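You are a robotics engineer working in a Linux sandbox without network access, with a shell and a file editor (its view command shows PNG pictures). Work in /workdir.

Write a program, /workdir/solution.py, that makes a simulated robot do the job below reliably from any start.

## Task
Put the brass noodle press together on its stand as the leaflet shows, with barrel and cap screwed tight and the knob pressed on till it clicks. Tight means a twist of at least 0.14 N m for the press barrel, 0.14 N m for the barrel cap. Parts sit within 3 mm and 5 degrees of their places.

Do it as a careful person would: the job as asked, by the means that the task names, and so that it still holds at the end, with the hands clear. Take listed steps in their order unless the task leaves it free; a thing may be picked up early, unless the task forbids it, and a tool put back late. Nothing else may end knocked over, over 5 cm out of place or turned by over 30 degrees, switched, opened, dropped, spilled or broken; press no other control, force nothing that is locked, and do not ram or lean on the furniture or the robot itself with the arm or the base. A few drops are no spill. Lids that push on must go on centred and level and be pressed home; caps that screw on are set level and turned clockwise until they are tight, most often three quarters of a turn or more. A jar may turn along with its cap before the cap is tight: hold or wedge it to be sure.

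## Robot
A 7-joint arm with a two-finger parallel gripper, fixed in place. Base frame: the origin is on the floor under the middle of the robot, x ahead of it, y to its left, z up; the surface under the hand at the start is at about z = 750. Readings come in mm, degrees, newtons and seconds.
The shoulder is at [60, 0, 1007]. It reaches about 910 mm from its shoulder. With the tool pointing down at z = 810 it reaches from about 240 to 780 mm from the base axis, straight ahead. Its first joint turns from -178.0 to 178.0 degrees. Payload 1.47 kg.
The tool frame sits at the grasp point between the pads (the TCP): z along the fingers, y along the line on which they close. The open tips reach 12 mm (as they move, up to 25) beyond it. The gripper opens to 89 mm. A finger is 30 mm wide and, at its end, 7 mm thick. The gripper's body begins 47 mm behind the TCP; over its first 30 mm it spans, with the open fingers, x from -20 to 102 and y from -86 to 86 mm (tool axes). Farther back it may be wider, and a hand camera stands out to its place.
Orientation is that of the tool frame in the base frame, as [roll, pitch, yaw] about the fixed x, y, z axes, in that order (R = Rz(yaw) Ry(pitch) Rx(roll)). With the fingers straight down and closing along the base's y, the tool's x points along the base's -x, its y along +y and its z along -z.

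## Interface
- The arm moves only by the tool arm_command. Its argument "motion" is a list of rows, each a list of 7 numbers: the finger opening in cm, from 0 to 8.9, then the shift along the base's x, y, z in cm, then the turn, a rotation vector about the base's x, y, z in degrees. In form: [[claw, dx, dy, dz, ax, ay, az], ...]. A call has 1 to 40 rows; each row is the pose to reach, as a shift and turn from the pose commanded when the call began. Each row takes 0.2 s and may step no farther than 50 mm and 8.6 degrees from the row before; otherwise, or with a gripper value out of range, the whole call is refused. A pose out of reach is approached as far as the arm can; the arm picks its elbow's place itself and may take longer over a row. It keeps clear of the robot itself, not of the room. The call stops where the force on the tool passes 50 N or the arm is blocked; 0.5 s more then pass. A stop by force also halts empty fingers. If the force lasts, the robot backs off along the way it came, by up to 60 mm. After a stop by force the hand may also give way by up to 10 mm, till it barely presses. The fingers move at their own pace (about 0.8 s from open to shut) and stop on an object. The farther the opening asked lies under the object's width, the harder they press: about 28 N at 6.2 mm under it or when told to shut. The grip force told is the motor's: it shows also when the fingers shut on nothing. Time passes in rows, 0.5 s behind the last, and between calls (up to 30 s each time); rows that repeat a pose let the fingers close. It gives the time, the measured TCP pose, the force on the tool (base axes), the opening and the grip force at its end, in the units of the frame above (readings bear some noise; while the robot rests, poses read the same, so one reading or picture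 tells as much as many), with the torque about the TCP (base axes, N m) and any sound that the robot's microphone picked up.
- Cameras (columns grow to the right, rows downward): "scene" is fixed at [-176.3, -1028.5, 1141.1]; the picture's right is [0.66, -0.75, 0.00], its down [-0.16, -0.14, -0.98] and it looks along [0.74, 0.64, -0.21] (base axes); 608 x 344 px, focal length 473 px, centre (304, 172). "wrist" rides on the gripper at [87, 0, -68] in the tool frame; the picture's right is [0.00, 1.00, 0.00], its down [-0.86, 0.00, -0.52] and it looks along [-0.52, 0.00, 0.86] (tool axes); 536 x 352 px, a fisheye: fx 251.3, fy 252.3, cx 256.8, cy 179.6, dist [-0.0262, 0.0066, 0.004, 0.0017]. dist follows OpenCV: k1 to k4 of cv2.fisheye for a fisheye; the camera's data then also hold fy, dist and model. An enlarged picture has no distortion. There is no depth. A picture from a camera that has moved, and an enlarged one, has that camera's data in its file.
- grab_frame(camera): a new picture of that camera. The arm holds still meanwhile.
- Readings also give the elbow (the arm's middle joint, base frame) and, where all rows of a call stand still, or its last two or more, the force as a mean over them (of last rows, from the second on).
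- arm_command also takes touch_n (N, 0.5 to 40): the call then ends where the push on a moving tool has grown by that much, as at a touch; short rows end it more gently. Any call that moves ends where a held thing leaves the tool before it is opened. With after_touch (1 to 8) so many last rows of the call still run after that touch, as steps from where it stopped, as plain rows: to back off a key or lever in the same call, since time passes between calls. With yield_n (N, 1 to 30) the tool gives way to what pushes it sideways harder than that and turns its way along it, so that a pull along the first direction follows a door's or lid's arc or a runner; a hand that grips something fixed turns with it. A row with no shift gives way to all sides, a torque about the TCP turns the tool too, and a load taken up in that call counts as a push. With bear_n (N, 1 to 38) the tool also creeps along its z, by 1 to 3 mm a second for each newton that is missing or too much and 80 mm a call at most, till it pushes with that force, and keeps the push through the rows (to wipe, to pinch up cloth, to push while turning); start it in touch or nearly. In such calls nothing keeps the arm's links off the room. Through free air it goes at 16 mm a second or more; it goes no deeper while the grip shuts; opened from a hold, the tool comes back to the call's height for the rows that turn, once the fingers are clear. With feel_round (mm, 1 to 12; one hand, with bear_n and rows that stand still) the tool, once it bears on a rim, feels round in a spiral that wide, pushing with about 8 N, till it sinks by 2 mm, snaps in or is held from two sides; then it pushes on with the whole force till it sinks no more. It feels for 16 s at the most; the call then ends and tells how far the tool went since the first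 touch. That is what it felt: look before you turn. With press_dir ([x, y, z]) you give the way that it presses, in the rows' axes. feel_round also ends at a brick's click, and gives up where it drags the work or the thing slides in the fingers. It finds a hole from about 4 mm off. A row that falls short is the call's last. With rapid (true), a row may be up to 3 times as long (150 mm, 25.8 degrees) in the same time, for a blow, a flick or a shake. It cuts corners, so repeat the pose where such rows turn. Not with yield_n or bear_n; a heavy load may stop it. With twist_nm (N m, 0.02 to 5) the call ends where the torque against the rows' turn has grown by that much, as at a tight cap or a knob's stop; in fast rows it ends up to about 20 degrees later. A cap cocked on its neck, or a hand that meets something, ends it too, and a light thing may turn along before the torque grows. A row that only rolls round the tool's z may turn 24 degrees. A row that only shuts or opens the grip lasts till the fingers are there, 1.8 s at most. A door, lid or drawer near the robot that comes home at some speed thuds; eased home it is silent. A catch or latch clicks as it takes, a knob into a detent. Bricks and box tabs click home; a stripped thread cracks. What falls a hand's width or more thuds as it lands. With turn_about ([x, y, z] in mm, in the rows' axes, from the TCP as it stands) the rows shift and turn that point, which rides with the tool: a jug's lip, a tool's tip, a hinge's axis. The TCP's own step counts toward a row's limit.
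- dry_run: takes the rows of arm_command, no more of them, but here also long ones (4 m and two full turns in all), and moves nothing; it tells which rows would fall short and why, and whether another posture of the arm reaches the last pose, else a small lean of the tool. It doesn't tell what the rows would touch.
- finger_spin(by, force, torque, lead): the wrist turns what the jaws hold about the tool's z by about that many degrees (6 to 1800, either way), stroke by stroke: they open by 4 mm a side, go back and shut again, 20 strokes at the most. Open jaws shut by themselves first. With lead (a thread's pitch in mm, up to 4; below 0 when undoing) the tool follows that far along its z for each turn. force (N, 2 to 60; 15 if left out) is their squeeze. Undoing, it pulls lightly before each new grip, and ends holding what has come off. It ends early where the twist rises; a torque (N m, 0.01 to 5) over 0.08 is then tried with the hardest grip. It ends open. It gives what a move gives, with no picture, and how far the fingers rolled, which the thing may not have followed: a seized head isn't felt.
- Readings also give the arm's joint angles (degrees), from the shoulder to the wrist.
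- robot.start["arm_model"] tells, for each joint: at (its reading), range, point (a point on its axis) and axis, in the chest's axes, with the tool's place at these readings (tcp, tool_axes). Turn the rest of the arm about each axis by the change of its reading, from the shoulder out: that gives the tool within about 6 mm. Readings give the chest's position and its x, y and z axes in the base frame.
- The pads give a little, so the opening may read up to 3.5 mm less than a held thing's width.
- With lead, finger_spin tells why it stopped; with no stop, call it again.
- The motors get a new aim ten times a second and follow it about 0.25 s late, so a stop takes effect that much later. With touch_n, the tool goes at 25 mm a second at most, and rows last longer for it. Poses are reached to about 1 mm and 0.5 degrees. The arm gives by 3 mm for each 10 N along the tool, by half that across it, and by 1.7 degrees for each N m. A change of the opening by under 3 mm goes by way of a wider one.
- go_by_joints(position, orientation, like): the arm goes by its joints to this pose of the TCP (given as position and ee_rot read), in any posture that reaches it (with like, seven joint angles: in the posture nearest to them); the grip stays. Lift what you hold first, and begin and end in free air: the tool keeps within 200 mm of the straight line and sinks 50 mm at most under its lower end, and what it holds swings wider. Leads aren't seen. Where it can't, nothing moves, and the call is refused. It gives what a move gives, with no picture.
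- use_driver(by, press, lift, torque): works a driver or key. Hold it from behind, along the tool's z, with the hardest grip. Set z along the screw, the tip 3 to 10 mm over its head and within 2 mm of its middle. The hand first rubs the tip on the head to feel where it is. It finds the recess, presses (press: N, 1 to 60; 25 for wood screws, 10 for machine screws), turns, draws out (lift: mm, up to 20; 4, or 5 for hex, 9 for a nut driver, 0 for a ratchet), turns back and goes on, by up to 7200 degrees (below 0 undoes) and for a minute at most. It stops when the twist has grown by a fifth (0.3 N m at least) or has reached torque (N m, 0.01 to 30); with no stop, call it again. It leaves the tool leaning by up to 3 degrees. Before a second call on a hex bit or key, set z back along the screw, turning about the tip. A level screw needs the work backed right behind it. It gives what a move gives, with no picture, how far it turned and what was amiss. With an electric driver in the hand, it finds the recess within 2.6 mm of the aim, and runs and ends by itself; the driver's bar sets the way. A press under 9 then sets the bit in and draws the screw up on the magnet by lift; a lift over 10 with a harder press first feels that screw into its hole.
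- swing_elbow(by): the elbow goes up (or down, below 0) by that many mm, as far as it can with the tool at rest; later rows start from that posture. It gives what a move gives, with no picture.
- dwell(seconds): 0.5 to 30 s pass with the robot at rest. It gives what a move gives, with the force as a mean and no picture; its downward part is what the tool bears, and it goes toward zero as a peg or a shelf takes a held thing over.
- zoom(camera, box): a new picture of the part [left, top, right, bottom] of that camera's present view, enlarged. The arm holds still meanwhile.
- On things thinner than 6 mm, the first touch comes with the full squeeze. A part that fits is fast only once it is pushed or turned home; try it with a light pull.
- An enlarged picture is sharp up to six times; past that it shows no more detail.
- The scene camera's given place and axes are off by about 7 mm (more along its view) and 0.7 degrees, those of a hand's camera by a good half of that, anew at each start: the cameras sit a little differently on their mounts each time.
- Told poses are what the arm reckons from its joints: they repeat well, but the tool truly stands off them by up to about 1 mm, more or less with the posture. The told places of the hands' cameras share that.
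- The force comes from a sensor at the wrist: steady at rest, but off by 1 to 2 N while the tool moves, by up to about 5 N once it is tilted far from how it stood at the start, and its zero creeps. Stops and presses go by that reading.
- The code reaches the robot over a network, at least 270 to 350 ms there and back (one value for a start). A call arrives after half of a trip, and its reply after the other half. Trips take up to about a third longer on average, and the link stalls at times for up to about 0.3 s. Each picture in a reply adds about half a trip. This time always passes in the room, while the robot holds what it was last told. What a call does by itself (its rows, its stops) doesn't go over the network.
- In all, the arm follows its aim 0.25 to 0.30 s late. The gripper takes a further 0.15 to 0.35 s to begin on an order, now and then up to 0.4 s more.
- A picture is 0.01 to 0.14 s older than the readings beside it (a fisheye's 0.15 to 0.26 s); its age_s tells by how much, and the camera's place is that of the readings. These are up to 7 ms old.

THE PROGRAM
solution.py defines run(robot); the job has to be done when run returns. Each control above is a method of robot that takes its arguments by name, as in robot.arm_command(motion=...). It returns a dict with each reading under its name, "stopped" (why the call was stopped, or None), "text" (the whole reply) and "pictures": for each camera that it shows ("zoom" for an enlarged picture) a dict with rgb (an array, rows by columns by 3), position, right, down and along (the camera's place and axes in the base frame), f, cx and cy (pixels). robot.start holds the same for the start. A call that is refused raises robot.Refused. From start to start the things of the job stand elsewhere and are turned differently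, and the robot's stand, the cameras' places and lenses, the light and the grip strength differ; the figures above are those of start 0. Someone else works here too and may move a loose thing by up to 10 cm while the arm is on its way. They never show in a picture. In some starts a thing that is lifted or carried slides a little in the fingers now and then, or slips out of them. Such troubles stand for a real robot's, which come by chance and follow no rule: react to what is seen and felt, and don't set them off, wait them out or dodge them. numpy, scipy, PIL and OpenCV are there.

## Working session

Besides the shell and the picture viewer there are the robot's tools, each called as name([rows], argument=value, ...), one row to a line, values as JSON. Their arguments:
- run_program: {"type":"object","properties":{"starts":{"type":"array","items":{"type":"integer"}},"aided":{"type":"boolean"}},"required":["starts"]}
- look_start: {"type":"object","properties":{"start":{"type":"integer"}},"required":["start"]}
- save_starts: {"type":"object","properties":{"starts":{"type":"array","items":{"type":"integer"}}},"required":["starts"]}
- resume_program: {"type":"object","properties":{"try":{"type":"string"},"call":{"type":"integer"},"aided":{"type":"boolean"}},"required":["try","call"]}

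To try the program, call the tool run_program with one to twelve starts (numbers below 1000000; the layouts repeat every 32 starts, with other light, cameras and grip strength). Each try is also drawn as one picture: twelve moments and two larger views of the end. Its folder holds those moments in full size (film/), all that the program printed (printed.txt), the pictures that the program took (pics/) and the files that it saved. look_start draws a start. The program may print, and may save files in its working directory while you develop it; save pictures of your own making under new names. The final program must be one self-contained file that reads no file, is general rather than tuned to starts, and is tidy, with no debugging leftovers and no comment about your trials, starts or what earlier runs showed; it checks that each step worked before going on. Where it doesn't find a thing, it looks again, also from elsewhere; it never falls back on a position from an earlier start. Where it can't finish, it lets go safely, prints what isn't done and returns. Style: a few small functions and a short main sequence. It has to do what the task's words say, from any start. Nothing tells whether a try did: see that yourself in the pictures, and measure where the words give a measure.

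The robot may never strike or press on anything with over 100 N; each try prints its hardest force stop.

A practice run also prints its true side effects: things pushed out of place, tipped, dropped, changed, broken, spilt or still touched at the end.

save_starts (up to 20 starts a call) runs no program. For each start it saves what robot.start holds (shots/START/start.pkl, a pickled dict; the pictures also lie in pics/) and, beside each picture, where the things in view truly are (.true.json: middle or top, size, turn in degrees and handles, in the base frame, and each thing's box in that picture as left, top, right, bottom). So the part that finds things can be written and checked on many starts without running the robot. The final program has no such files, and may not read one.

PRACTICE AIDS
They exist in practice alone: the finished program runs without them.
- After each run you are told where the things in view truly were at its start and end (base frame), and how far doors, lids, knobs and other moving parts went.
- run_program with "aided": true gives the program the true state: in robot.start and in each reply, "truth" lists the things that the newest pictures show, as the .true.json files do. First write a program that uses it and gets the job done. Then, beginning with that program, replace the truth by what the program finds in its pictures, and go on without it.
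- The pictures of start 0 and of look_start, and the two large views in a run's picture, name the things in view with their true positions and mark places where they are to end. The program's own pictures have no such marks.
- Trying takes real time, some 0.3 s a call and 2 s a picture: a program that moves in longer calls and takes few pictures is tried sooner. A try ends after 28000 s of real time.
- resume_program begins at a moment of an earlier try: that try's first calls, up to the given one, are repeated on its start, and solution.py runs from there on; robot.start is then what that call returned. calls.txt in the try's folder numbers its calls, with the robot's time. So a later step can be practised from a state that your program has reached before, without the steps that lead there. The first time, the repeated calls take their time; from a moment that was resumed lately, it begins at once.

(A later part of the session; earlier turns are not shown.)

run_program(starts=[1,2,3,10,11,12,13,4])

```text
start 1: the program ran to its end; ended at 785 s after 262 calls; force stops 0; side effects: none; picture: runs/010_start1/film.png
truly, at the start (base frame, mm): press stand middle [573.0, -392.0, 780.0], turned 23.0 degrees; noodle die middle [487.0, -139.0, 769.0], turned -89.0 degrees; plunger middle [552.0, 214.0, 763.0], turned 36.0 degrees; press barrel middle [572.0, -167.0, 805.0], turned 123.0 degrees; barrel cap middle [466.0, -60.0, 769.0], turned 46.0 degrees; wooden knob middle [556.0, -40.0, 775.0], turned -53.0 degrees; press board middle [540.0, -38.0, 758.0], turned -89.0 degrees
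truly, at the end (base frame, mm): press stand middle [572.0, -392.0, 780.0], turned 22.0 degrees; press barrel middle [572.0, -392.0, 845.0], turned 116.0 degrees; barrel cap middle [572.0, -392.0, 892.0], turned 11.0 degrees; wooden knob middle [573.0, -391.0, 935.0], turned -90.0 degrees; leaflet middle [809.0, -552.0, 883.0], turned -92.0 degrees; tumbler middle [730.0, -155.0, 796.0], turned -90.0 degrees; bread crumb middle [798.0, -303.0, 752.0], turned 60.0 degrees; bread crumb middle [810.0, -300.0, 752.0], turned -90.0 degrees; bread crumb middle [814.0, -313.0, 752.0], turned -40.0 degrees; bread crumb middle [817.0, -289.0, 752.0], turned 10.0 degrees; mug middle [865.0, -175.0, 797.0], turned 110.0 degrees; press board middle [540.0, -38.0, 758.0], turned -89.0 degrees
The press is put together.

start 2: the program ran to its end; ended at 1206 s after 419 calls; force stops 0; side effects: none; picture: runs/010_start2/film.png
truly, at the start (base frame, mm): press stand middle [681.0, -251.0, 780.0], turned 80.0 degrees; noodle die middle [603.0, -40.0, 769.0], turned -90.0 degrees; plunger middle [707.0, 38.0, 817.0], turned 69.0 degrees; press barrel middle [702.0, 242.0, 802.0], turned -48.0 degrees; barrel cap middle [573.0, 200.0, 769.0], turned -144.0 degrees; wooden knob middle [709.0, 127.0, 775.0], turned 95.0 degrees; press board middle [658.0, 60.0, 758.0], turned -90.0 degrees
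truly, at the end (base frame, mm): press stand middle [667.0, -246.0, 780.0], turned 80.0 degrees; plunger middle [667.0, -246.0, 872.0], turned -174.0 degrees; press barrel middle [667.0, -246.0, 845.0], turned 163.0 degrees; barrel cap middle [667.0, -246.0, 892.0], turned -150.0 degrees; wooden knob middle [667.0, -246.0, 935.0], turned -17.0 degrees; tumbler middle [830.0, -55.0, 796.0], turned -90.0 degrees; bread crumb middle [898.0, -203.0, 752.0], turned 60.0 degrees; bread crumb middle [910.0, -200.0, 752.0], turned -90.0 degrees; press board middle [658.0, 60.0, 758.0], turned -90.0 degrees; bread crumb middle [914.0, -213.0, 752.0], turned -40.0 degrees; bread crumb middle [917.0, -189.0, 752.0], turned 10.0 degrees; leaflet middle [906.0, -454.0, 883.0], turned -88.0 degrees; teaspoon middle [795.0, 80.0, 757.0], turned -84.0 degrees; mug middle [965.0, -75.0, 797.0], turned 110.0 degrees
Setback: the die slipped out of the fingers.
Setback: the barrel slipped out of the fingers.
The press is put together.

start 3: the program ran to its end; ended at 1120 s after 448 calls; force stops 0; side effects: none; picture: runs/010_start3/film.png
truly, at the start (base frame, mm): press stand middle [662.0, -394.0, 780.0], turned -121.0 degrees; noodle die middle [603.0, -140.0, 769.0], turned -90.0 degrees; plunger middle [563.0, 82.0, 817.0], turned -6.0 degrees; press barrel middle [578.0, -227.0, 802.0], turned 178.0 degrees; barrel cap middle [645.0, -39.0, 769.0], turned -66.0 degrees; wooden knob middle [571.0, -47.0, 775.0], turned -171.0 degrees; press board middle [658.0, -40.0, 758.0], turned -90.0 degrees; teaspoon middle [795.0, -20.0, 757.0], turned -84.0 degrees
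truly, at the end (base frame, mm): press stand middle [619.0, -331.0, 780.0], turned -122.0 degrees; noodle die middle [603.0, -140.0, 769.0], turned -90.0 degrees; plunger middle [617.0, -332.0, 864.0], turned -75.0 degrees; press barrel middle [619.0, -331.0, 845.0], turned -74.0 degrees; barrel cap middle [645.0, -39.0, 769.0], turned -66.0 degrees; wooden knob middle [571.0, -47.0, 775.0], turned -171.0 degrees; press board middle [658.0, -40.0, 758.0], turned -90.0 degrees; teaspoon middle [795.0, -20.0, 757.0], turned -84.0 degrees; tumbler middle [830.0, -155.0, 796.0], turned -90.0 degrees; mug middle [965.0, -175.0, 797.0], turned 110.0 degrees
Setback: the plunger slipped out of the fingers.
Setback: the plunger was not found.
Setback: the plunger was not found.
Setback: the plunger was not found.
Setback: the plunger was not found.
Setback: the plunger was not found.
Not done: fitting the plunger, cap, knob.

start 10: the program ran to its end; ended at 1189 s after 428 calls; force stops 0; side effects: none; picture: runs/010_start10/film.png
truly, at the start (base frame, mm): press stand middle [583.0, -292.0, 780.0], turned -30.0 degrees; noodle die middle [493.0, -46.0, 769.0], turned -91.0 degrees; plunger middle [562.0, -188.0, 770.0], turned -2.0 degrees; press barrel middle [471.0, 35.0, 805.0], turned -103.0 degrees; barrel cap middle [429.0, 120.0, 768.0], turned -86.0 degrees; wooden knob middle [464.0, -174.0, 767.0], turned 36.0 degrees; press board middle [550.0, 54.0, 758.0], turned -91.0 degrees; tumbler middle [730.0, -55.0, 796.0], turned -90.0 degrees
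truly, at the end (base frame, mm): press stand middle [583.0, -292.0, 780.0], turned -31.0 degrees; plunger middle [583.0, -292.0, 872.0], turned -86.0 degrees; press barrel middle [583.0, -292.0, 845.0], turned -27.0 degrees; barrel cap middle [583.0, -292.0, 892.0], turned -175.0 degrees; wooden knob middle [718.0, 197.0, 767.0], turned 75.0 degrees; teaspoon middle [695.0, 80.0, 757.0], turned -84.0 degrees; canteen tray middle [897.0, 220.0, 761.0], turned -88.0 degrees; press board middle [550.0, 54.0, 758.0], turned -91.0 degrees; tumbler middle [730.0, -55.0, 796.0], turned -90.0 degrees; milk jug middle [900.0, 470.0, 800.0], turned 0.0 degrees; mug middle [865.0, -75.0, 797.0], turned 110.0 degrees
Setback: the die slipped out of the fingers.
Setback: the knob slipped out of the fingers.
Setback: the fingers met something on their way to the knob.
Setback: the fingers met something on their way to the knob.
Setback: the fingers met something on their way to the knob.
Setback: the fingers met something on their way to the knob.
Setback: the fingers met something on their way to the knob.
Not done: fitting the knob.

start 11: the program ran to its end; ended at 814 s after 281 calls; force stops 0; side effects: none; picture: runs/010_start11/film.png
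truly, at the start (base frame, mm): press stand middle [515.0, -437.0, 780.0], turned 106.0 degrees; noodle die middle [503.0, -190.0, 769.0], turned -90.0 degrees; plunger middle [584.0, -135.0, 817.0], turned 16.0 degrees; press barrel middle [674.0, -366.0, 797.0], turned 60.0 degrees; barrel cap middle [432.0, -51.0, 767.0], turned -142.0 degrees; wooden knob middle [422.0, -195.0, 767.0], turned -49.0 degrees
truly, at the end (base frame, mm): press stand middle [515.0, -437.0, 780.0], turned 104.0 degrees; plunger middle [515.0, -437.0, 872.0], turned -178.0 degrees; press barrel middle [515.0, -437.0, 845.0], turned -163.0 degrees; barrel cap middle [515.0, -437.0, 892.0], turned -19.0 degrees; wooden knob middle [515.0, -437.0, 935.0], turned -78.0 degrees; tumbler middle [730.0, -205.0, 796.0], turned -90.0 degrees; bread crumb middle [798.0, -353.0, 752.0], turned 60.0 degrees; leaflet middle [857.0, -607.0, 883.0], turned -89.0 degrees; press board middle [558.0, -90.0, 758.0], turned -90.0 degrees
The press is put together.

start 12: the program ran to its end; ended at 413 s after 170 calls; force stops 0; side effects: none; picture: runs/010_start12/film.png
truly, at the start (base frame, mm): press stand middle [605.0, -271.0, 780.0], turned -156.0 degrees; noodle die middle [503.0, -40.0, 769.0], turned -90.0 degrees; plunger middle [538.0, 162.0, 817.0], turned 9.0 degrees; press barrel middle [461.0, -128.0, 802.0], turned 77.0 degrees; barrel cap middle [453.0, 161.0, 769.0], turned 126.0 degrees; wooden knob middle [623.0, 251.0, 768.0], turned -9.0 degrees
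truly, at the end (base frame, mm): press stand middle [605.0, -271.0, 780.0], turned -156.0 degrees; plunger middle [538.0, 162.0, 817.0], turned 9.0 degrees; press barrel middle [458.0, -120.0, 802.0], turned 81.0 degrees; barrel cap middle [453.0, 161.0, 769.0], turned 126.0 degrees; wooden knob middle [623.0, 251.0, 768.0], turned -9.0 degrees; press board middle [558.0, 60.0, 758.0], turned -90.0 degrees; tumbler middle [730.0, -55.0, 796.0], turned -90.0 degrees; teaspoon middle [695.0, 80.0, 757.0], turned -84.0 degrees; bread crumb middle [798.0, -203.0, 752.0], turned 60.0 degrees; bread crumb middle [817.0, -189.0, 752.0], turned 10.0 degrees; mug middle [865.0, -75.0, 797.0], turned 110.0 degrees
Setback: the die slipped out of the fingers.
Setback: the die is not where it was.
Setback: the fingers did not close on the die.
Setback: the fingers did not close on the die.
Setback: the die is not where it was.
Setback: the die is not where it was.
Not done: fitting the die, barrel, plunger, cap, knob.

start 13: the program ran to its end; ended at 944 s after 323 calls; force stops 0; side effects: none; picture: runs/010_start13/film.png
truly, at the start (base frame, mm): press stand middle [520.0, -313.0, 780.0], turned 37.0 degrees; noodle die middle [499.0, -92.0, 769.0], turned -88.0 degrees; plunger middle [638.0, -237.0, 763.0], turned 35.0 degrees; press barrel middle [732.0, -223.0, 797.0], turned -37.0 degrees; barrel cap middle [488.0, -10.0, 769.0], turned -82.0 degrees; wooden knob middle [560.0, 237.0, 767.0], turned -145.0 degrees
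truly, at the end (base frame, mm): press stand middle [520.0, -313.0, 780.0], turned 33.0 degrees; press barrel middle [520.0, -313.0, 845.0], turned 51.0 degrees; barrel cap middle [520.0, -313.0, 892.0], turned -132.0 degrees; wooden knob middle [520.0, -313.0, 935.0], turned 123.0 degrees; tumbler middle [730.0, -105.0, 796.0], turned -90.0 degrees; bread crumb middle [798.0, -253.0, 752.0], turned 60.0 degrees; leaflet middle [832.0, -502.0, 883.0], turned -85.0 degrees; press board middle [551.0, 10.0, 758.0], turned -88.0 degrees; mug middle [865.0, -125.0, 797.0], turned 110.0 degrees
The press is put together.

start 4: the program ran to its end; ended at 721 s after 239 calls; force stops 0; side effects: none; picture: runs/010_start4/film.png
truly, at the start (base frame, mm): press stand middle [559.0, -245.0, 780.0], turned 86.0 degrees; noodle die middle [553.0, -90.0, 769.0], turned -90.0 degrees; plunger middle [685.0, -275.0, 809.0], turned 43.0 degrees; press barrel middle [698.0, -160.0, 803.0], turned 89.0 degrees; barrel cap middle [486.0, -12.0, 768.0], turned -97.0 degrees; wooden knob middle [600.0, 60.0, 775.0], turned 100.0 degrees; press board middle [608.0, 10.0, 758.0], turned -90.0 degrees; tumbler middle [780.0, -105.0, 796.0], turned -90.0 degrees
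truly, at the end (base frame, mm): press stand middle [559.0, -245.0, 780.0], turned 86.0 degrees; plunger middle [559.0, -244.0, 872.0], turned -132.0 degrees; press barrel middle [559.0, -245.0, 845.0], turned 3.0 degrees; barrel cap middle [559.0, -245.0, 892.0], turned 179.0 degrees; wooden knob middle [559.0, -244.0, 935.0], turned 74.0 degrees; tumbler middle [780.0, -105.0, 796.0], turned -90.0 degrees; press board middle [608.0, 10.0, 758.0], turned -90.0 degrees; bread crumb middle [848.0, -253.0, 752.0], turned 60.0 degrees; bread crumb middle [860.0, -250.0, 752.0], turned -90.0 degrees; bread crumb middle [864.0, -263.0, 752.0], turned -40.0 degrees; bread crumb middle [867.0, -239.0, 752.0], turned 10.0 degrees; teaspoon middle [745.0, 30.0, 757.0], turned -84.0 degrees; mug middle [915.0, -125.0, 797.0], turned 110.0 degrees; leaflet middle [868.0, -500.0, 883.0], turned -87.0 degrees
The press is put together.
```

```bash
cd /workdir; echo ==3; head -60 runs/010_start3/log.txt | cut -c1-190; echo ==12; cut -c1-190 runs/010_start12/log.txt
```

```text
==3
74 stand 0.45 [ 662.6 -393.9  750. ] tilt 0.0 to -35 [-0.57  1.33 -5.02] [-0.34 -0.02 -0.33]
74 survey die 0.48 [ 602.8 -139.1  767.1] tilt 4.7 to -152
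74 survey barrel 0.42 [ 577.9 -219.1  755.3] tilt 8.7 to -87
74 survey plunger 0.48 [562.9  82.5 760.8] tilt 0.5 to -139
74 survey cap 0.47 [643.6 -37.2 761.3] tilt 6.2 to -75
74 survey knob 0.39 [574.7 -44.7 757.9] tilt 12.9 to -156
74 grip stand cost 150 bite 2.2 yaw 3 slant -15 rest 0
99 last look stand 0.51 [ 662.9 -394.3  750. ] tilt 0.0 to -35 #14
191 stand 0.46 [ 619.1 -330.5  750. ] tilt 0.0 to -62 [-0.89  2.34 -4.47] [-0.15  0.04 -0.34]
191 survey die 0.48 [ 618.9 -330.6  805.6] tilt 2.1 to 20
191 survey barrel 0.45 [ 578.4 -219.9  756.3] tilt 8.5 to -93
191 survey plunger 0.44 [563.   81.9 761. ] tilt 2.3 to 115
191 survey cap 0.46 [645.3 -37.3 760.8] tilt 5.2 to -140
191 survey knob 0.40 [573.2 -44.4 757.2] tilt 9.6 to -137
222 press 0.49 [ 619.2 -330.5  750. ] tilt 0.0 to -63 #29
222 locate die 0.40 [ 619.2 -330.5  806.4] tilt 2.6 to 148 #29
222 offset die [-0.2  0.1 -0.6] 2.6
240 locate barrel 0.49 [ 578.2 -219.7  755.1] tilt 9.0 to -91 #32
240 offset barrel [-41.2  95.9 -43.5] 9.0
240 grip barrel cost 1 bite 20.0 yaw -51 slant 0 rest 0
250 last look barrel 0.54 [ 578.6 -220.   755.1] tilt 9.0 to -91 #35
263 press 0.48 [ 619.3 -330.4  750. ] tilt 0.0 to -73 #36
263 hold barrel 0.58 [ 0.2 -0.  78.4] tilt 179.9 to 0 was [ 0.3 -0.  78.5] 0.58 #37
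269 insert barrel proud 6.6
290 press 0.46 [ 619.3 -330.3  750. ] tilt 0.0 to -73 #38
290 locate barrel 0.57 [ 619.4 -330.6  803.1] tilt 0.1 to -129 #38
290 offset barrel [ 0.  -0.3  5.6] 0.0
335    ! fingers rolled: 540.0
385    ! fingers rolled: 490.0 stopped: the twist at the wrist rose to the torque asked for
403 press 0.46 [ 619.2 -330.4  750. ] tilt 0.0 to -73 #41
403 locate barrel 0.55 [ 619.3 -330.7  797.2] tilt 0.0 to 168 #41
403 offset barrel [ 0.1 -0.3 -0.3] 0.0
423 locate plunger 0.39 [562.6  82.3 758.8] tilt 0.2 to -64 #44
423 offset plunger [-56.6 412.7 -54.2] 0.0
423 grip plunger cost 2 bite 9.5 yaw 81 slant 0 rest 0
433 last look plunger 0.44 [562.3  82.2 758.8] tilt 0.0 to 118 #47
441    ! stopped in row 8: the held thing left the tool; the commanded pose is now the measured one
441 >>> Setback: the plunger slipped out of the fingers.
462 locate plunger 0.36 [567.2  82.1 758.8] tilt 0.2 to -74 #48
462 offset plunger [-52.  412.5 -54.2] 0.0
462 grip plunger cost 2 bite 9.5 yaw 81 slant 0 rest 0
472 last look plunger 0.44 [566.8  82.4 758.8] tilt 0.0 to 117 #51
485 press 0.49 [ 618.9 -330.1  750. ] tilt 0.0 to -71 #52
485 hold plunger 0.33 [ -0.8  -0.  111.8] tilt 179.7 to -0 was [ 1.000e-01 -0.000e+00  1.108e+02] 0.33 #53
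494 insert plunger proud -2.1
514 press 0.45 [ 619.4 -330.5  750. ] tilt 0.0 to -73 #54
514 locate plunger 0.00 [ 621.8 -331.8  811.3] tilt 2.0 to 160 #54
591 stand 0.42 [ 618.8 -330.3  750. ] tilt 0.0 to -61 [-0.4   2.38 -5.05] [-0.24 -0.04 -0.28]
591 survey plunger 0.29 [ 603.2 -138.   762.6] tilt 11.0 to 120
591 survey cap 0.45 [644.  -37.8 760. ] tilt 5.6 to -63
591 survey knob 0.42 [582.1 -49.7 761.4] tilt 33.8 to 165
620 locate plunger 0.23 [ 602.9 -139.8  763.3] tilt 22.4 to 116 #71
620 >>> Setback: the plunger was not found.
640 locate plunger 0.24 [ 602.9 -139.5  763.3] tilt 21.8 to 117 #74
716 stand 0.43 [ 619.  -330.1  750. ] tilt 0.0 to -62 [-0.75  2.72 -5.36] [-0.17  0.   -0.33]
716 survey plunger 0.30 [ 601.1 -138.8  763.2] tilt 13.3 to 120
716 survey cap 0.48 [643.4 -37.3 761.3] tilt 6.7 to -45
716 survey knob 0.39 [571.8 -43.6 757.8] tilt 8.7 to -120
745 locate plunger 0.23 [ 602.9 -140.2  764. ] tilt 23.0 to 100 #91
745 >>> Setback: the plunger was not found.
==12
80 stand 0.50 [ 603.8 -269.9  750. ] tilt 0.0 to -29 [-2.09 -0.85 -3.09] [ 0.18  0.11 -0.52]
80 survey die 0.55 [501.9 -39.5 767.7] tilt 2.9 to 73
80 survey barrel 0.47 [ 460.  -120.6  756.2] tilt 7.8 to -90
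80 survey plunger 0.55 [536.7 162.2 760.9] tilt 0.2 to 70
80 survey cap 0.50 [452.8 160.7 759.8] tilt 5.3 to 122
80 survey knob 0.40 [618.7 234.7 759.3] tilt 70.5 to 80
115 locate die 0.68 [502.1 -39.5 766.4] tilt 0.7 to 26 #14
115 offset die [-101.6  230.4  -40.6] 0.0
115 grip die cost 306 bite 2.5 yaw 110 slant 0 rest 180
120 last look die 0.74 [501.9 -38.8 766.4] tilt 0.0 to 101 #17
130    ! heard: thud stopped in row 18: the held thing left the tool; the commanded pose is now the measured one
130 >>> Setback: the die slipped out of the fingers.
153 locate die 0.00 [501.3 -37.2 770.7] tilt 12.2 to -104 #18
232 stand 0.52 [ 603.8 -270.   750. ] tilt 0.0 to -21 [-2.14 -0.62 -2.78] [ 0.22  0.1  -0.48]
232 survey die 0.53 [ 458.1 -133.8  842. ] tilt 7.4 to -153
232 survey barrel 0.46 [ 460.6 -120.   755.7] tilt 8.7 to -93
232 survey plunger 0.53 [536.7 162.6 760. ] tilt 0.2 to -21
232 survey cap 0.55 [452.3 161.  758.9] tilt 2.8 to 114
232 survey knob 0.38 [619.1 234.9 758.4] tilt 67.8 to 81
265 locate die 0.59 [ 460.  -135.2  845.8] tilt 16.6 to -84 #35
265 offset die [-143.5  133.1   38.5] 16.6
265 grip die cost 64 bite 2.5 yaw -70 slant 0 rest 0
274 last look die 0.54 [ 461.2 -138.4  844.8] tilt 16.6 to -84 #38
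274 >>> Setback: the die is not where it was.
296 locate die 0.61 [ 460.1 -135.1  845.8] tilt 15.2 to -83 #39
296 offset die [-143.5  133.4   38.6] 15.2
296 grip die cost 334 bite 2.5 yaw -70 slant 0 rest 180
305 last look die 0.54 [ 461.3 -137.3  845.2] tilt 15.2 to -83 #42
311 >>> Setback: the fingers did not close on the die.
333 locate die 0.61 [ 454.6 -132.4  846.1] tilt 15.8 to -96 #43
333 offset die [-149.4  136.    38.9] 15.8
333 grip die cost 66 bite 2.5 yaw 4 slant 0 rest 0
340 last look die 0.54 [ 455.5 -133.9  845.7] tilt 15.8 to -96 #46
346 >>> Setback: the fingers did not close on the die.
370 locate die 0.59 [ 455.8 -127.4  846.2] tilt 15.3 to -88 #47
370 offset die [-147.9  141.1   39. ] 15.3
370 grip die cost 68 bite 2.5 yaw -42 slant 0 rest 0
376 last look die 0.52 [ 456.9 -130.4  845.4] tilt 15.3 to -88 #50
376 >>> Setback: the die is not where it was.
400 locate die 0.60 [ 455.3 -127.4  846.1] tilt 17.2 to -98 #51
400 offset die [-148.7  140.9   38.8] 17.2
400 grip die cost 75 bite 2.5 yaw -57 slant 0 rest 0
409 last look die 0.52 [ 455.5 -130.7  845.1] tilt 17.2 to -98 #54
409 >>> Setback: the die is not where it was.
409 >>> Not done: fitting the die, barrel, plunger, cap, knob.
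```

```bash
cd /workdir && echo ==10; grep -v " offset \| press " runs/010_start10/log.txt | cut -c1-170; echo ==2; grep -v " offset \| press " runs/010_start2/log.txt | cut -c1-170 | head -60
```

```text
==10
76 stand 0.53 [ 583.7 -292.5  750. ] tilt 0.0 to -141 [-2.2   1.65 -2.74] [0.03 0.01 0.3 ]
76 survey die 0.54 [494.1 -45.2 766.4] tilt 0.8 to -30
76 survey barrel 0.53 [472.8  35.7 758.5] tilt 0.4 to -161
76 survey plunger 0.48 [ 564.4 -129.9  768.7] tilt 89.5 to -92
76 survey cap 0.51 [433.6 120.1 756.3] tilt 16.6 to 180
76 survey knob 0.52 [ 465.  -173.7  783.9] tilt 179.3 to 25
111 locate die 0.69 [494.  -45.3 765.9] tilt 1.1 to -133 #14
111 grip die cost 52 bite 2.5 yaw -114 slant 0 rest 0
122 last look die 0.74 [493.8 -45.8 765.9] tilt 0.0 to -121 #17
130    ! stopped in row 7: the held thing left the tool; the commanded pose is now the measured one
130 >>> Setback: the die slipped out of the fingers.
151 locate die 0.72 [493.8 -46.3 766.1] tilt 0.8 to -112 #18
151 grip die cost 52 bite 2.5 yaw -114 slant 0 rest 0
162 last look die 0.75 [493.5 -46.4 766.1] tilt 0.0 to -122 #21
175 hold die 0.72 [ 0.5  0.  25.2] tilt 179.6 to -0 was [ 0.3  0.  25. ] 0.72 #23
180 insert die proud 2.3
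201 locate die 0.59 [ 584.2 -292.5  806.8] tilt 0.9 to 48 #24
220 locate barrel 0.54 [472.   35.1 757.9] tilt 0.2 to 170 #27
220 grip barrel cost 2 bite 20.0 yaw -50 slant 0 rest 0
230 last look barrel 0.59 [472.3  34.6 757.9] tilt 0.0 to -76 #30
242 hold barrel 0.60 [-0.2  0.  76.8] tilt 179.6 to -0 was [-0.6 -0.  77.5] 0.6 #32
248 insert barrel proud 6.9
270 locate barrel 0.63 [ 583.6 -292.5  803.2] tilt 0.2 to -178 #33
316    ! fingers rolled: 540.0
367    ! fingers rolled: 492.0 stopped: the twist at the wrist rose to the torque asked for
384 locate barrel 0.63 [ 583.4 -292.2  797.2] tilt 0.2 to -170 #36
403 locate plunger 0.43 [ 564.5 -130.1  769.8] tilt 90.0 to -92 #39
403 grip plunger cost 316 bite 10 yaw 108 slant 85 rest 98
414 last look plunger 0.42 [ 564.8 -130.   769.7] tilt 90.0 to -92 #42
434 set down [566.  55. 788.] 17.6
456 locate plunger 0.40 [548.5   7.7 779.6] tilt 98.5 to 69 #43
456 grip plunger cost 140 bite 8.0 yaw 63 slant -79 rest 0
463 last look plunger 0.49 [548.4   7.9 779.5] tilt 98.5 to 69 #46
484 set down [562. -43. 811.] 13.1
508 locate plunger 0.54 [560.6 -59.4 758.6] tilt 0.2 to -135 #47
508 grip plunger cost 0 bite 9.5 yaw 127 slant 0 rest 0
513 last look plunger 0.38 [560.3 -59.5 758.6] tilt 0.0 to -171 #50
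525 hold plunger 0.55 [ -0.7   0.  110.1] tilt 179.9 to -180 was [  0.    0.  109.1] 0.55 #52
535 insert plunger proud 0.0
556 locate plunger 0.54 [ 583.  -292.4  812.5] tilt 0.1 to -175 #53
577 locate cap 0.63 [432.9 119.9 757.6] tilt 14.7 to 177 #56
577 grip cap cost 20 bite 6.5 yaw 103 slant 0 rest 0
582 last look cap 0.66 [432.7 119.9 757.5] tilt 14.7 to 177 #59
596 hold cap 0.62 [-1. -0. 26.] tilt 179.9 to 0 was [-0.  -0.  24.9] 0.62 #61
604 insert cap proud 5.8
625 locate cap 0.60 [ 583.2 -292.2  886.2] tilt 1.1 to -154 #62
670    ! fingers rolled: 540.0
718    ! fingers rolled: 492.0 stopped: the twist at the wrist rose to the torque asked for
738 locate cap 0.60 [ 583.2 -292.4  880.6] tilt 0.4 to 101 #65
756 locate knob 0.60 [ 464.9 -174.   785.2] tilt 179.8 to 80 #68
756 grip knob cost 328 bite 5.8 yaw -76 slant -160 rest 90
764 last look knob 0.62 [ 464.7 -174.3  784.7] tilt 179.8 to 80 #71
783 set down [562. -47. 785.] 11.9
808 locate knob 0.53 [569.3 -41.9 779. ] tilt 89.8 to -98 #72
808 grip knob cost 164 bite 10 yaw -90 slant -60 rest 0
819 last look knob 0.54 [569.2 -42.1 778.8] tilt 89.8 to -98 #75
843 set down [535. 133. 788.] 11.9
868 locate knob 0.49 [532.3 143.8 758. ] tilt 0.3 to 126 #76
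868 grip knob cost 3 bite 7.5 yaw -2 slant 0 rest 0
877 last look knob 0.49 [532.6 143.5 758. ] tilt 0.0 to -151 #79
886    ! heard: thud stopped in row 15: the held thing left the tool; the commanded pose is now the measured one
886 >>> Setback: the knob slipped out of the fingers.
909 locate knob 0.00 [534.9 143.7 760.3] tilt 4.5 to 151 #80
985 stand 0.53 [ 583.4 -292.2  750. ] tilt 0.0 to -177 [-2.16  1.9  -2.56] [0.08 0.01 0.24]
985 survey knob 0.53 [719.4 197.8 785.7] tilt 177.5 to 3
1008 locate knob 0.65 [719.2 197.4 785.6] tilt 179.5 to -19 #97
1008 grip knob cost 371 bite 5.8 yaw 83 slant -160 rest 90
1015 last look knob 0.57 [718.4 197.8 784.9] tilt 179.5 to -19 #100
1021 >>> Setback: the fingers met something on their way to the knob.
1044 locate knob 0.61 [719.1 197.2 786. ] tilt 179.4 to 18 #101
1044 grip knob cost 371 bite 5.8 yaw 83 slant -160 rest 90
1056 last look knob 0.60 [718.8 197.5 785.6] tilt 179.4 to 18 #104
1062 >>> Setback: the fingers met something on their way to the knob.
1084 locate knob 0.65 [719.1 197.5 785.6] tilt 179.6 to 1 #105
1084 grip knob cost 372 bite 5.8 yaw 83 slant -160 rest 90
1096 last look knob 0.59 [719.  197.6 785.5] tilt 179.6 to 1 #108
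1102 >>> Setback: the fingers met something on their way to the knob.
1124 locate knob 0.64 [719.2 197.4 785.4] tilt 179.5 to 34 #109
1124 grip knob cost 372 bite 5.8 yaw 83 slant -160 rest 90
1137 last look knob 0.61 [718.9 197.5 785.2] tilt 179.5 to 34 #112
1143 >>> Setback: the fingers met something on their way to the knob.
1165 locate knob 0.64 [719.2 197.4 785.3] tilt 179.7 to 27 #113
1165 grip knob cost 372 bite 5.8 yaw 83 slant -160 rest 90
1178 last look knob 0.62 [719.  197.5 785.1] tilt 179.7 to 27 #116
1184 >>> Setback: the fingers met something on their way to the knob.
1184 >>> Not done: fitting the knob.
==2
75 stand 0.54 [ 681.1 -250.   750. ] tilt 0.0 to -32 [ 3.46 -2.11  1.9 ] [-0.24  0.4   0.11]
75 survey die 0.61 [602.5 -39.1 767.1] tilt 2.7 to -139
75 survey barrel 0.51 [701.9 234.2 755.9] tilt 10.3 to 91
75 survey plunger 0.58 [706.1  38.6 760.6] tilt 0.2 to -34
75 survey cap 0.59 [573.1 200.3 760. ] tilt 1.4 to -173
75 survey knob 0.49 [727.  131.9 768.2] tilt 58.9 to -166
75 grip stand cost 14 bite 6.0 yaw -128 slant 0 rest 0
104 last look stand 0.51 [ 681.4 -250.3  750. ] tilt 0.0 to -33 #14
196 stand 0.55 [ 666.7 -245.5  750. ] tilt 0.0 to -44 [ 3.12 -1.46  2.06] [-0.13  0.46  0.07]
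196 survey die 0.62 [602.6 -39.3 766.6] tilt 1.9 to -120
196 survey barrel 0.30 [700.8 237.1 763.9] tilt 12.2 to -106
196 survey plunger 0.59 [706.4  38.8 760.3] tilt 0.0 to -62
196 survey cap 0.61 [572.5 200.8 758.6] tilt 0.2 to 133
196 survey knob 0.47 [708.1 126.7 759.3] tilt 2.4 to 102
228 locate die 0.76 [602.7 -39.7 766.3] tilt 0.5 to -62 #29
228 grip die cost 43 bite 2.5 yaw -116 slant 0 rest 0
239 last look die 0.81 [602.4 -40.3 766.3] tilt 0.0 to -81 #32
247    ! stopped in row 7: the held thing left the tool; the commanded pose is now the measured one
247 >>> Setback: the die slipped out of the fingers.
268 locate die 0.72 [603.3 -39.1 766.4] tilt 0.6 to -113 #33
268 grip die cost 43 bite 2.5 yaw -116 slant 0 rest 0
279 last look die 0.81 [603.2 -40.1 766.4] tilt 0.0 to -50 #36
292 hold die 0.80 [ 1.3 -0.  25.9] tilt 179.9 to 180 was [ 1.  -0.  25.1] 0.8 #38
298 insert die proud 0.8
320 locate die 0.60 [ 666.6 -245.7  807.1] tilt 1.4 to 74 #39
340 locate barrel 0.57 [701.4 234.3 755.6] tilt 10.1 to 90 #42
340 grip barrel cost 131 bite 16.7 yaw 54 slant -15 rest 0
347 last look barrel 0.58 [701.2 234.4 755.5] tilt 10.1 to 90 #45
364 set down [588.  30. 839.] 12.2
385 locate barrel 0.55 [588.2  32.5 758.9] tilt 0.1 to -97 #46
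385 grip barrel cost 4 bite 20.0 yaw -79 slant 0 rest 0
391 last look barrel 0.53 [588.6  32.4 758.9] tilt 0.0 to -69 #49
402    ! heard: thud stopped in row 16: the held thing left the tool; the commanded pose is now the measured one
402 >>> Setback: the barrel slipped out of the fingers.
426 locate barrel 0.00 [595.5  30.6 757.4] tilt 7.9 to 160 #50
504 stand 0.54 [ 666.7 -245.7  750. ] tilt 0.0 to -129 [ 3.76 -2.17  2.04] [-0.24  0.36  0.12]
504 survey barrel 0.51 [595.3 -91.9 790.7] tilt 101.4 to -100
504 survey plunger 0.57 [706.7  38.9 759.7] tilt 0.4 to -127
504 survey cap 0.56 [572.5 199.7 760.6] tilt 3.2 to 85
504 survey knob 0.49 [729.1 130.4 769.6] tilt 66.0 to -173
535 locate barrel 0.57 [595.7 -92.4 791.2] tilt 101.5 to -100 #67
535 grip barrel cost 167 bite 10 yaw -84 slant -66 rest 0
547 last look barrel 0.58 [595.7 -92.5 790.9] tilt 101.5 to -100 #70
570 set down [601. -20. 823.] 20.2
594 locate barrel 0.56 [597.8 -11.5 758. ] tilt 0.1 to 127 #71
594 grip barrel cost 3 bite 20.0 yaw 91 slant 0 rest 0
604 last look barrel 0.54 [598.  -11.1 758. ] tilt 0.0 to 82 #74
616 hold barrel 0.62 [-0.2  0.  77.9] tilt 179.8 to -0 was [ 0.  -0.  77.8] 0.62 #76
622 insert barrel proud 6.3
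645 locate barrel 0.65 [ 666.8 -246.   802.7] tilt 0.1 to -60 #77
691    ! fingers rolled: 540.0
742    ! fingers rolled: 495.0 stopped: the twist at the wrist rose to the torque asked for
761 locate barrel 0.63 [ 666.7 -245.8  796.9] tilt 0.1 to -78 #80
778 locate plunger 0.49 [706.7  38.4 758.5] tilt 0.2 to -111 #83
778 grip plunger cost 18 bite 9.5 yaw -78 slant 0 rest 0
784 last look plunger 0.58 [706.7  38.  758.5] tilt 0.0 to -9 #86
797 hold plunger 0.52 [ -0.6  -0.  110.7] tilt 179.8 to 0 was [ -0.9  -0.  109.8] 0.52 #88
806 insert plunger proud 4.3
825 insert plunger proud 4.8
844 insert plunger proud 4.1
```

```bash
cd /workdir && grep -v " offset \| press " runs/010_start2/log.txt | cut -c1-170 | tail -n +58; for s in 1 13 11 4; do echo == $s;  grep -v " offset \| press \|fingers rolled\| survey " runs/010_start$s/log.txt | cut -c1-120; done
```

```text
806 insert plunger proud 4.3
825 insert plunger proud 4.8
844 insert plunger proud 4.1
867 hold plunger 0.40 [  4.3  -0.  112.5] tilt 179.1 to -180 was [ -0.6  -0.  110.7] 0.4 #90
876 insert plunger proud 1.9
898 locate plunger 0.53 [ 667.3 -246.8  812. ] tilt 0.4 to 162 #91
918 locate cap 0.69 [572.7 200.3 758.4] tilt 0.3 to 138 #94
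918 grip cap cost 22 bite 6.5 yaw 24 slant 0 rest 0
928 last look cap 0.68 [573.1 200.6 758.4] tilt 0.0 to -162 #97
942 hold cap 0.58 [-0.5 -0.  25.9] tilt 179.0 to 0 was [-0.1 -0.  24.4] 0.58 #99
949 insert cap proud 5.0
970 locate cap 0.63 [ 666.9 -246.   885.7] tilt 1.2 to -143 #100
1013    ! fingers rolled: 540.0
1062    ! fingers rolled: 496.0 stopped: the twist at the wrist rose to the torque asked for
1080 locate cap 0.61 [ 666.8 -246.2  879.7] tilt 0.7 to -103 #103
1100 locate knob 0.44 [708.4 128.1 757.5] tilt 1.6 to -65 #106
1100 grip knob cost 88 bite 7.5 yaw 139 slant 0 rest 0
1113 last look knob 0.49 [708.2 127.4 757.5] tilt 0.0 to -38 #109
1126 hold knob 0.65 [-1.1 -0.  35.9] tilt 179.1 to -0 was [ 0.2  0.  35.2] 0.65 #111
1132    ! heard: snap
1132 insert knob proud -1.1
1152 locate knob 0.52 [ 667.1 -245.6  915.5] tilt 1.0 to -117 #112
1181 pull 2.95
1203 locate knob 0.48 [ 667.4 -246.2  915.3] tilt 0.2 to 132 #115
== 1
75 stand 0.59 [ 573.5 -391.   750. ] tilt 0.0 to -53 [-1.88  0.77  9.76] [-0.41 -0.2   0.21]
111 locate die 0.72 [ 488.  -138.2  766.1] tilt 0.7 to -120 #14
111 grip die cost 321 bite 2.5 yaw 138 slant 0 rest 180
122 last look die 0.77 [ 487.7 -138.1  766.1] tilt 0.0 to 126 #17
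133 hold die 0.68 [-0.6 -0.  26.3] tilt 179.2 to 0 was [ 0.3 -0.  24.8] 0.68 #19
140 insert die proud 0.3
162 locate die 0.64 [ 573.6 -390.8  807.2] tilt 1.9 to 71 #20
181 locate barrel 0.61 [ 572.7 -166.5  758.2] tilt 0.1 to 134 #23
181 grip barrel cost 1 bite 20.0 yaw 48 slant 0 rest 0
188 last look barrel 0.60 [ 572.6 -166.3  758.2] tilt 0.0 to 40 #26
199 hold barrel 0.59 [-0.3 -0.  78.5] tilt 179.9 to 180 was [ 0.2 -0.  78.1] 0.59 #28
205 insert barrel proud 6.1
226 locate barrel 0.66 [ 573.5 -390.9  803.5] tilt 0.1 to -160 #29
347 locate barrel 0.65 [ 573.3 -390.6  797.4] tilt 0.2 to -171 #32
369 locate plunger 0.41 [552.5 157.1 771.7] tilt 98.3 to 90 #35
369 grip plunger cost 152 bite 7.7 yaw 67 slant -78 rest 0
380 last look plunger 0.48 [552.3 157.5 771.1] tilt 98.3 to 90 #38
401 set down [469.  92. 812.] 12.7
426 locate plunger 0.51 [472.4  76.6 758.7] tilt 0.2 to -116 #39
426 grip plunger cost 0 bite 9.5 yaw -41 slant 0 rest 0
435 last look plunger 0.48 [472.6  75.9 758.7] tilt 0.0 to -1 #42
450 hold plunger 0.55 [  0.6   0.  111.1] tilt 179.7 to -180 was [ -0.5   0.  110.5] 0.55 #44
460 insert plunger proud -0.0
482 locate plunger 0.59 [ 574.7 -390.6  812.7] tilt 0.5 to 158 #45
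502 locate cap 0.74 [466.  -58.7 758.9] tilt 0.4 to -139 #48
502 grip cap cost 18 bite 6.5 yaw 68 slant 0 rest 0
509 last look cap 0.63 [466.1 -58.2 758.9] tilt 0.0 to -119 #51
522 hold cap 0.59 [-1.6 -0.  26.1] tilt 179.0 to 0 was [-0.7  0.  24.8] 0.59 #53
529 insert cap proud 5.5
550 locate cap 0.64 [ 573.  -390.7  886.5] tilt 0.5 to 74 #54
660 locate cap 0.66 [ 573.1 -390.6  880.4] tilt 0.3 to 6 #57
681 locate knob 0.54 [556.4 -38.3 758. ] tilt 0.6 to -56 #60
681 grip knob cost 7 bite 7.5 yaw 64 slant 0 rest 0
692 last look knob 0.53 [556.5 -38.6 758. ] tilt 0.0 to -114 #63
705 hold knob 0.57 [-1.2 -0.  36.4] tilt 179.1 to 0 was [ 0.4  0.  35.4] 0.57 #65
711    ! heard: snap
711 insert knob proud -0.9
732 locate knob 0.54 [ 573.8 -390.1  916.3] tilt 1.2 to -78 #66
761 pull 3.09
782 locate knob 0.51 [ 574.1 -390.1  916.3] tilt 1.1 to -98 #69
== 13
80 stand 0.57 [ 520.  -312.6  750. ] tilt 0.0 to 40 [ 1.72 -1.29 -0.84] [0.21 0.41 0.11]
115 locate die 0.73 [498.6 -91.2 766.2] tilt 0.7 to -79 #14
115 grip die cost 37 bite 2.5 yaw -108 slant 0 rest 0
126 last look die 0.81 [498.5 -92.  766.2] tilt 0.0 to -94 #17
139 hold die 0.76 [ 0.1 -0.  24.6] tilt 179.7 to 0 was [-0.2  0.  24.7] 0.76 #19
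144 insert die proud 1.7
166 locate die 0.59 [ 519.6 -312.6  806.7] tilt 1.1 to 154 #20
185 locate barrel 0.56 [ 732.3 -222.1  749.7] tilt 0.1 to -143 #23
185 grip barrel cost 139 bite 16.7 yaw 48 slant -15 rest 0
192 last look barrel 0.62 [ 732.1 -222.2  749.7] tilt 0.0 to -98 #26
209 set down [557.  90. 838.] 11.9
232 locate barrel 0.60 [555.6  92.  758. ] tilt 0.3 to -19 #27
232 grip barrel cost 0 bite 20.0 yaw 19 slant 0 rest 0
240 last look barrel 0.59 [556.  92. 758.] tilt 0.0 to -19 #30
254 hold barrel 0.47 [-0.   0.  78.4] tilt 179.9 to -0 was [-0.1 -0.  78.7] 0.47 #32
260 insert barrel proud 6.3
284 locate barrel 0.64 [ 520.2 -312.7  803.1] tilt 0.1 to -69 #33
404 locate barrel 0.65 [ 519.8 -312.6  797.1] tilt 0.1 to -64 #36
423 locate plunger 0.43 [ 638.2 -178.1  771.3] tilt 98.3 to -90 #39
423 grip plunger cost 184 bite 8.6 yaw -68 slant -83 rest 0
430 last look plunger 0.36 [ 638.6 -178.9  770.6] tilt 98.3 to -90 #42
448 set down [480. 124. 810.] 11.0
474 locate plunger 0.53 [484.6 107.6 758.3] tilt 0.2 to -38 #43
474 grip plunger cost 0 bite 9.5 yaw -14 slant 0 rest 0
483 last look plunger 0.48 [484.4 107.2 758.3] tilt 0.0 to -62 #46
496 hold plunger 0.43 [ -0.3  -0.  110.2] tilt 180.0 to 0 was [ -0.6  -0.  110.4] 0.43 #48
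506 insert plunger proud 0.3
528 locate plunger 0.55 [ 520.7 -312.8  812.6] tilt 0.2 to -100 #49
547 locate cap 0.63 [487.6  -9.6 759. ] tilt 0.5 to -94 #52
547 grip cap cost 9 bite 6.5 yaw 76 slant 0 rest 0
553 last look cap 0.66 [488.1 -10.  759. ] tilt 0.0 to 79 #55
566 hold cap 0.64 [-0.6 -0.  25.6] tilt 179.1 to 0 was [-0.1 -0.  25.2] 0.64 #57
574 insert cap proud 7.0
596 locate cap 0.64 [ 519.9 -312.7  887.8] tilt 0.6 to -13 #58
707 locate cap 0.64 [ 519.9 -312.8  881.8] tilt 0.6 to 28 #61
730 locate knob 0.57 [559.4 237.3 786.4] tilt 179.9 to -145 #64
730 grip knob cost 336 bite 5.7 yaw 74 slant -160 rest 90
743 last look knob 0.63 [560.1 237.6 786.2] tilt 179.9 to -145 #67
762 set down [558.  79. 785.] 13.1
787 locate knob 0.49 [545.9  71.9 780.2] tilt 90.2 to 103 #68
787 grip knob cost 135 bite 10 yaw 92 slant -70 rest 0
799 last look knob 0.53 [546.2  72.1 780. ] tilt 90.2 to 103 #71
817 set down [558.  79. 786.] 12.5
842 locate knob 0.45 [555.   93.3 758.8] tilt 0.7 to -38 #72
842 grip knob cost 3 bite 7.5 yaw 19 slant 0 rest 0
852 last look knob 0.48 [555.9  93.3 758.8] tilt 0.0 to 9 #75
865 hold knob 0.58 [ 0.1 -0.  37. ] tilt 179.3 to 0 was [ 0.1  0.  36.4] 0.58 #77
871    ! heard: snap
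871 insert knob proud 0.7
892 locate knob 0.46 [ 520.7 -312.8  917.1] tilt 0.5 to -127 #78
921 pull 3.27
941 locate knob 0.46 [ 520.9 -313.3  916.9] tilt 0.6 to 140 #81
== 11
78 stand 0.44 [ 515.6 -436.9  750. ] tilt 0.0 to -56 [ 0.31 -3.09 -4.54] [-0.22 -0.13 -0.42]
114 locate die 0.58 [ 503.3 -189.5  766.1] tilt 1.1 to 45 #14
114 grip die cost 39 bite 2.5 yaw -97 slant 0 rest 0
124 last look die 0.71 [ 503.1 -190.   766.1] tilt 0.0 to -124 #17
136 hold die 0.63 [ 1.2 -0.  26. ] tilt 179.6 to 0 was [ 1.  -0.  24.6] 0.63 #19
142 insert die proud 1.2
164 locate die 0.46 [ 515.8 -436.5  808.7] tilt 2.7 to -125 #20
164 grip die cost 73 bite 2.5 yaw -76 slant 0 rest 0
169 last look die 0.51 [ 515.  -437.9  808.6] tilt 2.7 to -125 #23
181 hold die 0.71 [ 1.2 -0.  28.6] tilt 177.7 to -180 was [ 0.2  0.  26.3] 0.71 #25
187 insert die proud -0.4
209 locate die 0.45 [ 515.1 -437.1  807.6] tilt 2.1 to -94 #26
226 locate barrel 0.46 [ 674.4 -365.1  749.9] tilt 0.1 to -127 #29
226 grip barrel cost 127 bite 16.7 yaw 1 slant -15 rest 0
235 last look barrel 0.52 [ 674.7 -365.1  749.9] tilt 0.0 to -145 #32
253 set down [572.  15. 839.] 11.9
275 locate barrel 0.48 [571.6  15.8 758. ] tilt 0.2 to -108 #33
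275 grip barrel cost 0 bite 20.0 yaw -2 slant 0 rest 0
282 last look barrel 0.49 [571.4  15.5 758. ] tilt 0.0 to -137 #36
296 hold barrel 0.37 [ 0.6 -0.  77.1] tilt 179.5 to 180 was [-0.9  0.  77.5] 0.37 #38
302 insert barrel proud 6.4
323 locate barrel 0.47 [ 515.4 -436.8  802.9] tilt 0.0 to -61 #39
436 locate barrel 0.48 [ 515.  -436.9  796.9] tilt 0.1 to -46 #42
456 locate plunger 0.41 [ 584.4 -134.6  758.7] tilt 0.0 to -114 #45
456 grip plunger cost 0 bite 9.5 yaw -136 slant 0 rest 0
460 last look plunger 0.43 [ 584.3 -134.6  758.7] tilt 0.0 to 153 #48
475 hold plunger 0.47 [  0.3   0.  112.7] tilt 179.9 to 180 was [  0.2   0.  110.6] 0.47 #50
484 insert plunger proud -1.0
506 locate plunger 0.41 [ 515.4 -436.9  812.1] tilt 0.0 to -101 #51
525 locate cap 0.54 [434.6 -50.7 756.4] tilt 12.9 to -179 #54
525 grip cap cost 12 bite 6.5 yaw -98 slant 0 rest 0
537 last look cap 0.59 [434.4 -51.7 756.4] tilt 12.9 to -179 #57
551 hold cap 0.55 [-0.9 -0.  26.2] tilt 179.1 to 0 was [-1.1  0.  24.7] 0.55 #59
558 insert cap proud 4.8
579 locate cap 0.48 [ 515.2 -437.2  885.5] tilt 2.4 to 75 #60
688 locate cap 0.47 [ 515.3 -437.2  879.7] tilt 2.2 to 77 #63
708 locate knob 0.47 [ 421.3 -194.3  749.7] tilt 2.1 to -26 #66
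708 grip knob cost 5 bite 7.5 yaw 73 slant 0 rest 0
719 last look knob 0.58 [ 423.4 -194.5  749.7] tilt 0.0 to -15 #69
730 hold knob 0.43 [-0.1 -0.  37.2] tilt 179.5 to 0 was [ 0.3 -0.  35.9] 0.43 #71
735 insert knob proud 10.4
738    ! heard: snap stopped in row 5: it sank and bears again, or is held from two sides; the commanded pose is now the
739 insert knob proud -1.4
760 locate knob 0.41 [ 516.3 -437.   914.4] tilt 1.6 to -157 #72
788 pull 2.97
810 locate knob 0.45 [ 515.8 -436.8  914.7] tilt 0.6 to -110 #75
== 4
76 stand 0.52 [ 559.1 -244.7  750. ] tilt 0.0 to -75 [ 0.68 -3.26 -1.13] [ 0.06 -0.08  0.22]
111 locate die 0.68 [553.5 -90.2 766.4] tilt 0.6 to -127 #14
111 grip die cost 40 bite 2.5 yaw -110 slant 0 rest 0
121 last look die 0.73 [553.  -90.7 766.4] tilt 0.0 to -122 #17
135 hold die 0.60 [-0.5  0.  27.1] tilt 178.8 to -0 was [ 0.3  0.  25. ] 0.6 #19
140 insert die proud 0.1
162 locate die 0.53 [ 560.1 -244.5  808.3] tilt 2.5 to -157 #20
179 locate barrel 0.53 [ 696.5 -149.6  756.4] tilt 12.8 to -78 #23
179 grip barrel cost 18 bite 20.0 yaw 134 slant 0 rest 0
185 last look barrel 0.58 [ 696.5 -149.7  756.4] tilt 12.8 to -78 #26
198 hold barrel 0.48 [-2.5  0.  77.5] tilt 178.3 to -0 was [-0.7  0.  77.6] 0.48 #28
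204 insert barrel proud 6.0
227 locate barrel 0.54 [ 559.4 -244.8  803.3] tilt 0.1 to 165 #29
342 locate barrel 0.53 [ 559.1 -244.9  797.4] tilt 0.1 to -157 #32
359 locate plunger 0.43 [ 684.7 -275.5  750.9] tilt 0.2 to -19 #35
359 grip plunger cost 10 bite 9.5 yaw -126 slant 0 rest 0
364 last look plunger 0.45 [ 684.7 -275.5  750.9] tilt 0.0 to 173 #38
379 hold plunger 0.39 [ -1.8   0.  112.3] tilt 172.9 to 0 was [  0.  -0. 110.] 0.35 #40
388 insert plunger proud 0.7
410 locate plunger 0.41 [ 559.6 -244.7  812.8] tilt 0.2 to -130 #41
429 locate cap 0.61 [489.2 -12.1 757.5] tilt 14.9 to 180 #44
429 grip cap cost 10 bite 6.5 yaw 107 slant 0 rest 0
435 last look cap 0.64 [489.  -11.6 757.4] tilt 14.9 to 180 #47
448 hold cap 0.59 [-0.3 -0.  25.1] tilt 179.3 to 0 was [ 0.4 -0.  23.8] 0.59 #49
454 insert cap proud 9.2
462    ! stopped in row 5: it sank and bears again, or is held from two sides; the commanded pose is now the measured on
463 insert cap proud 5.1
484 locate cap 0.51 [ 559.  -245.   885.9] tilt 0.4 to 54 #50
598 locate cap 0.52 [ 559.2 -245.1  880.3] tilt 0.4 to 86 #53
618 locate knob 0.42 [600.6  59.9 758. ] tilt 0.4 to 168 #56
618 grip knob cost 4 bite 7.5 yaw 54 slant 0 rest 0
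629 last look knob 0.45 [600.9  60.  758. ] tilt 0.0 to -4 #59
641 hold knob 0.54 [-1.6 -0.  37.2] tilt 179.1 to 0 was [ 0.2  0.  35.8] 0.54 #61
647    ! heard: snap
647 insert knob proud -0.9
668 locate knob 0.43 [ 560.  -245.   915.2] tilt 0.6 to 131 #62
696 pull 2.78
718 locate knob 0.43 [ 559.8 -245.3  915.2] tilt 1.8 to 122 #65
```

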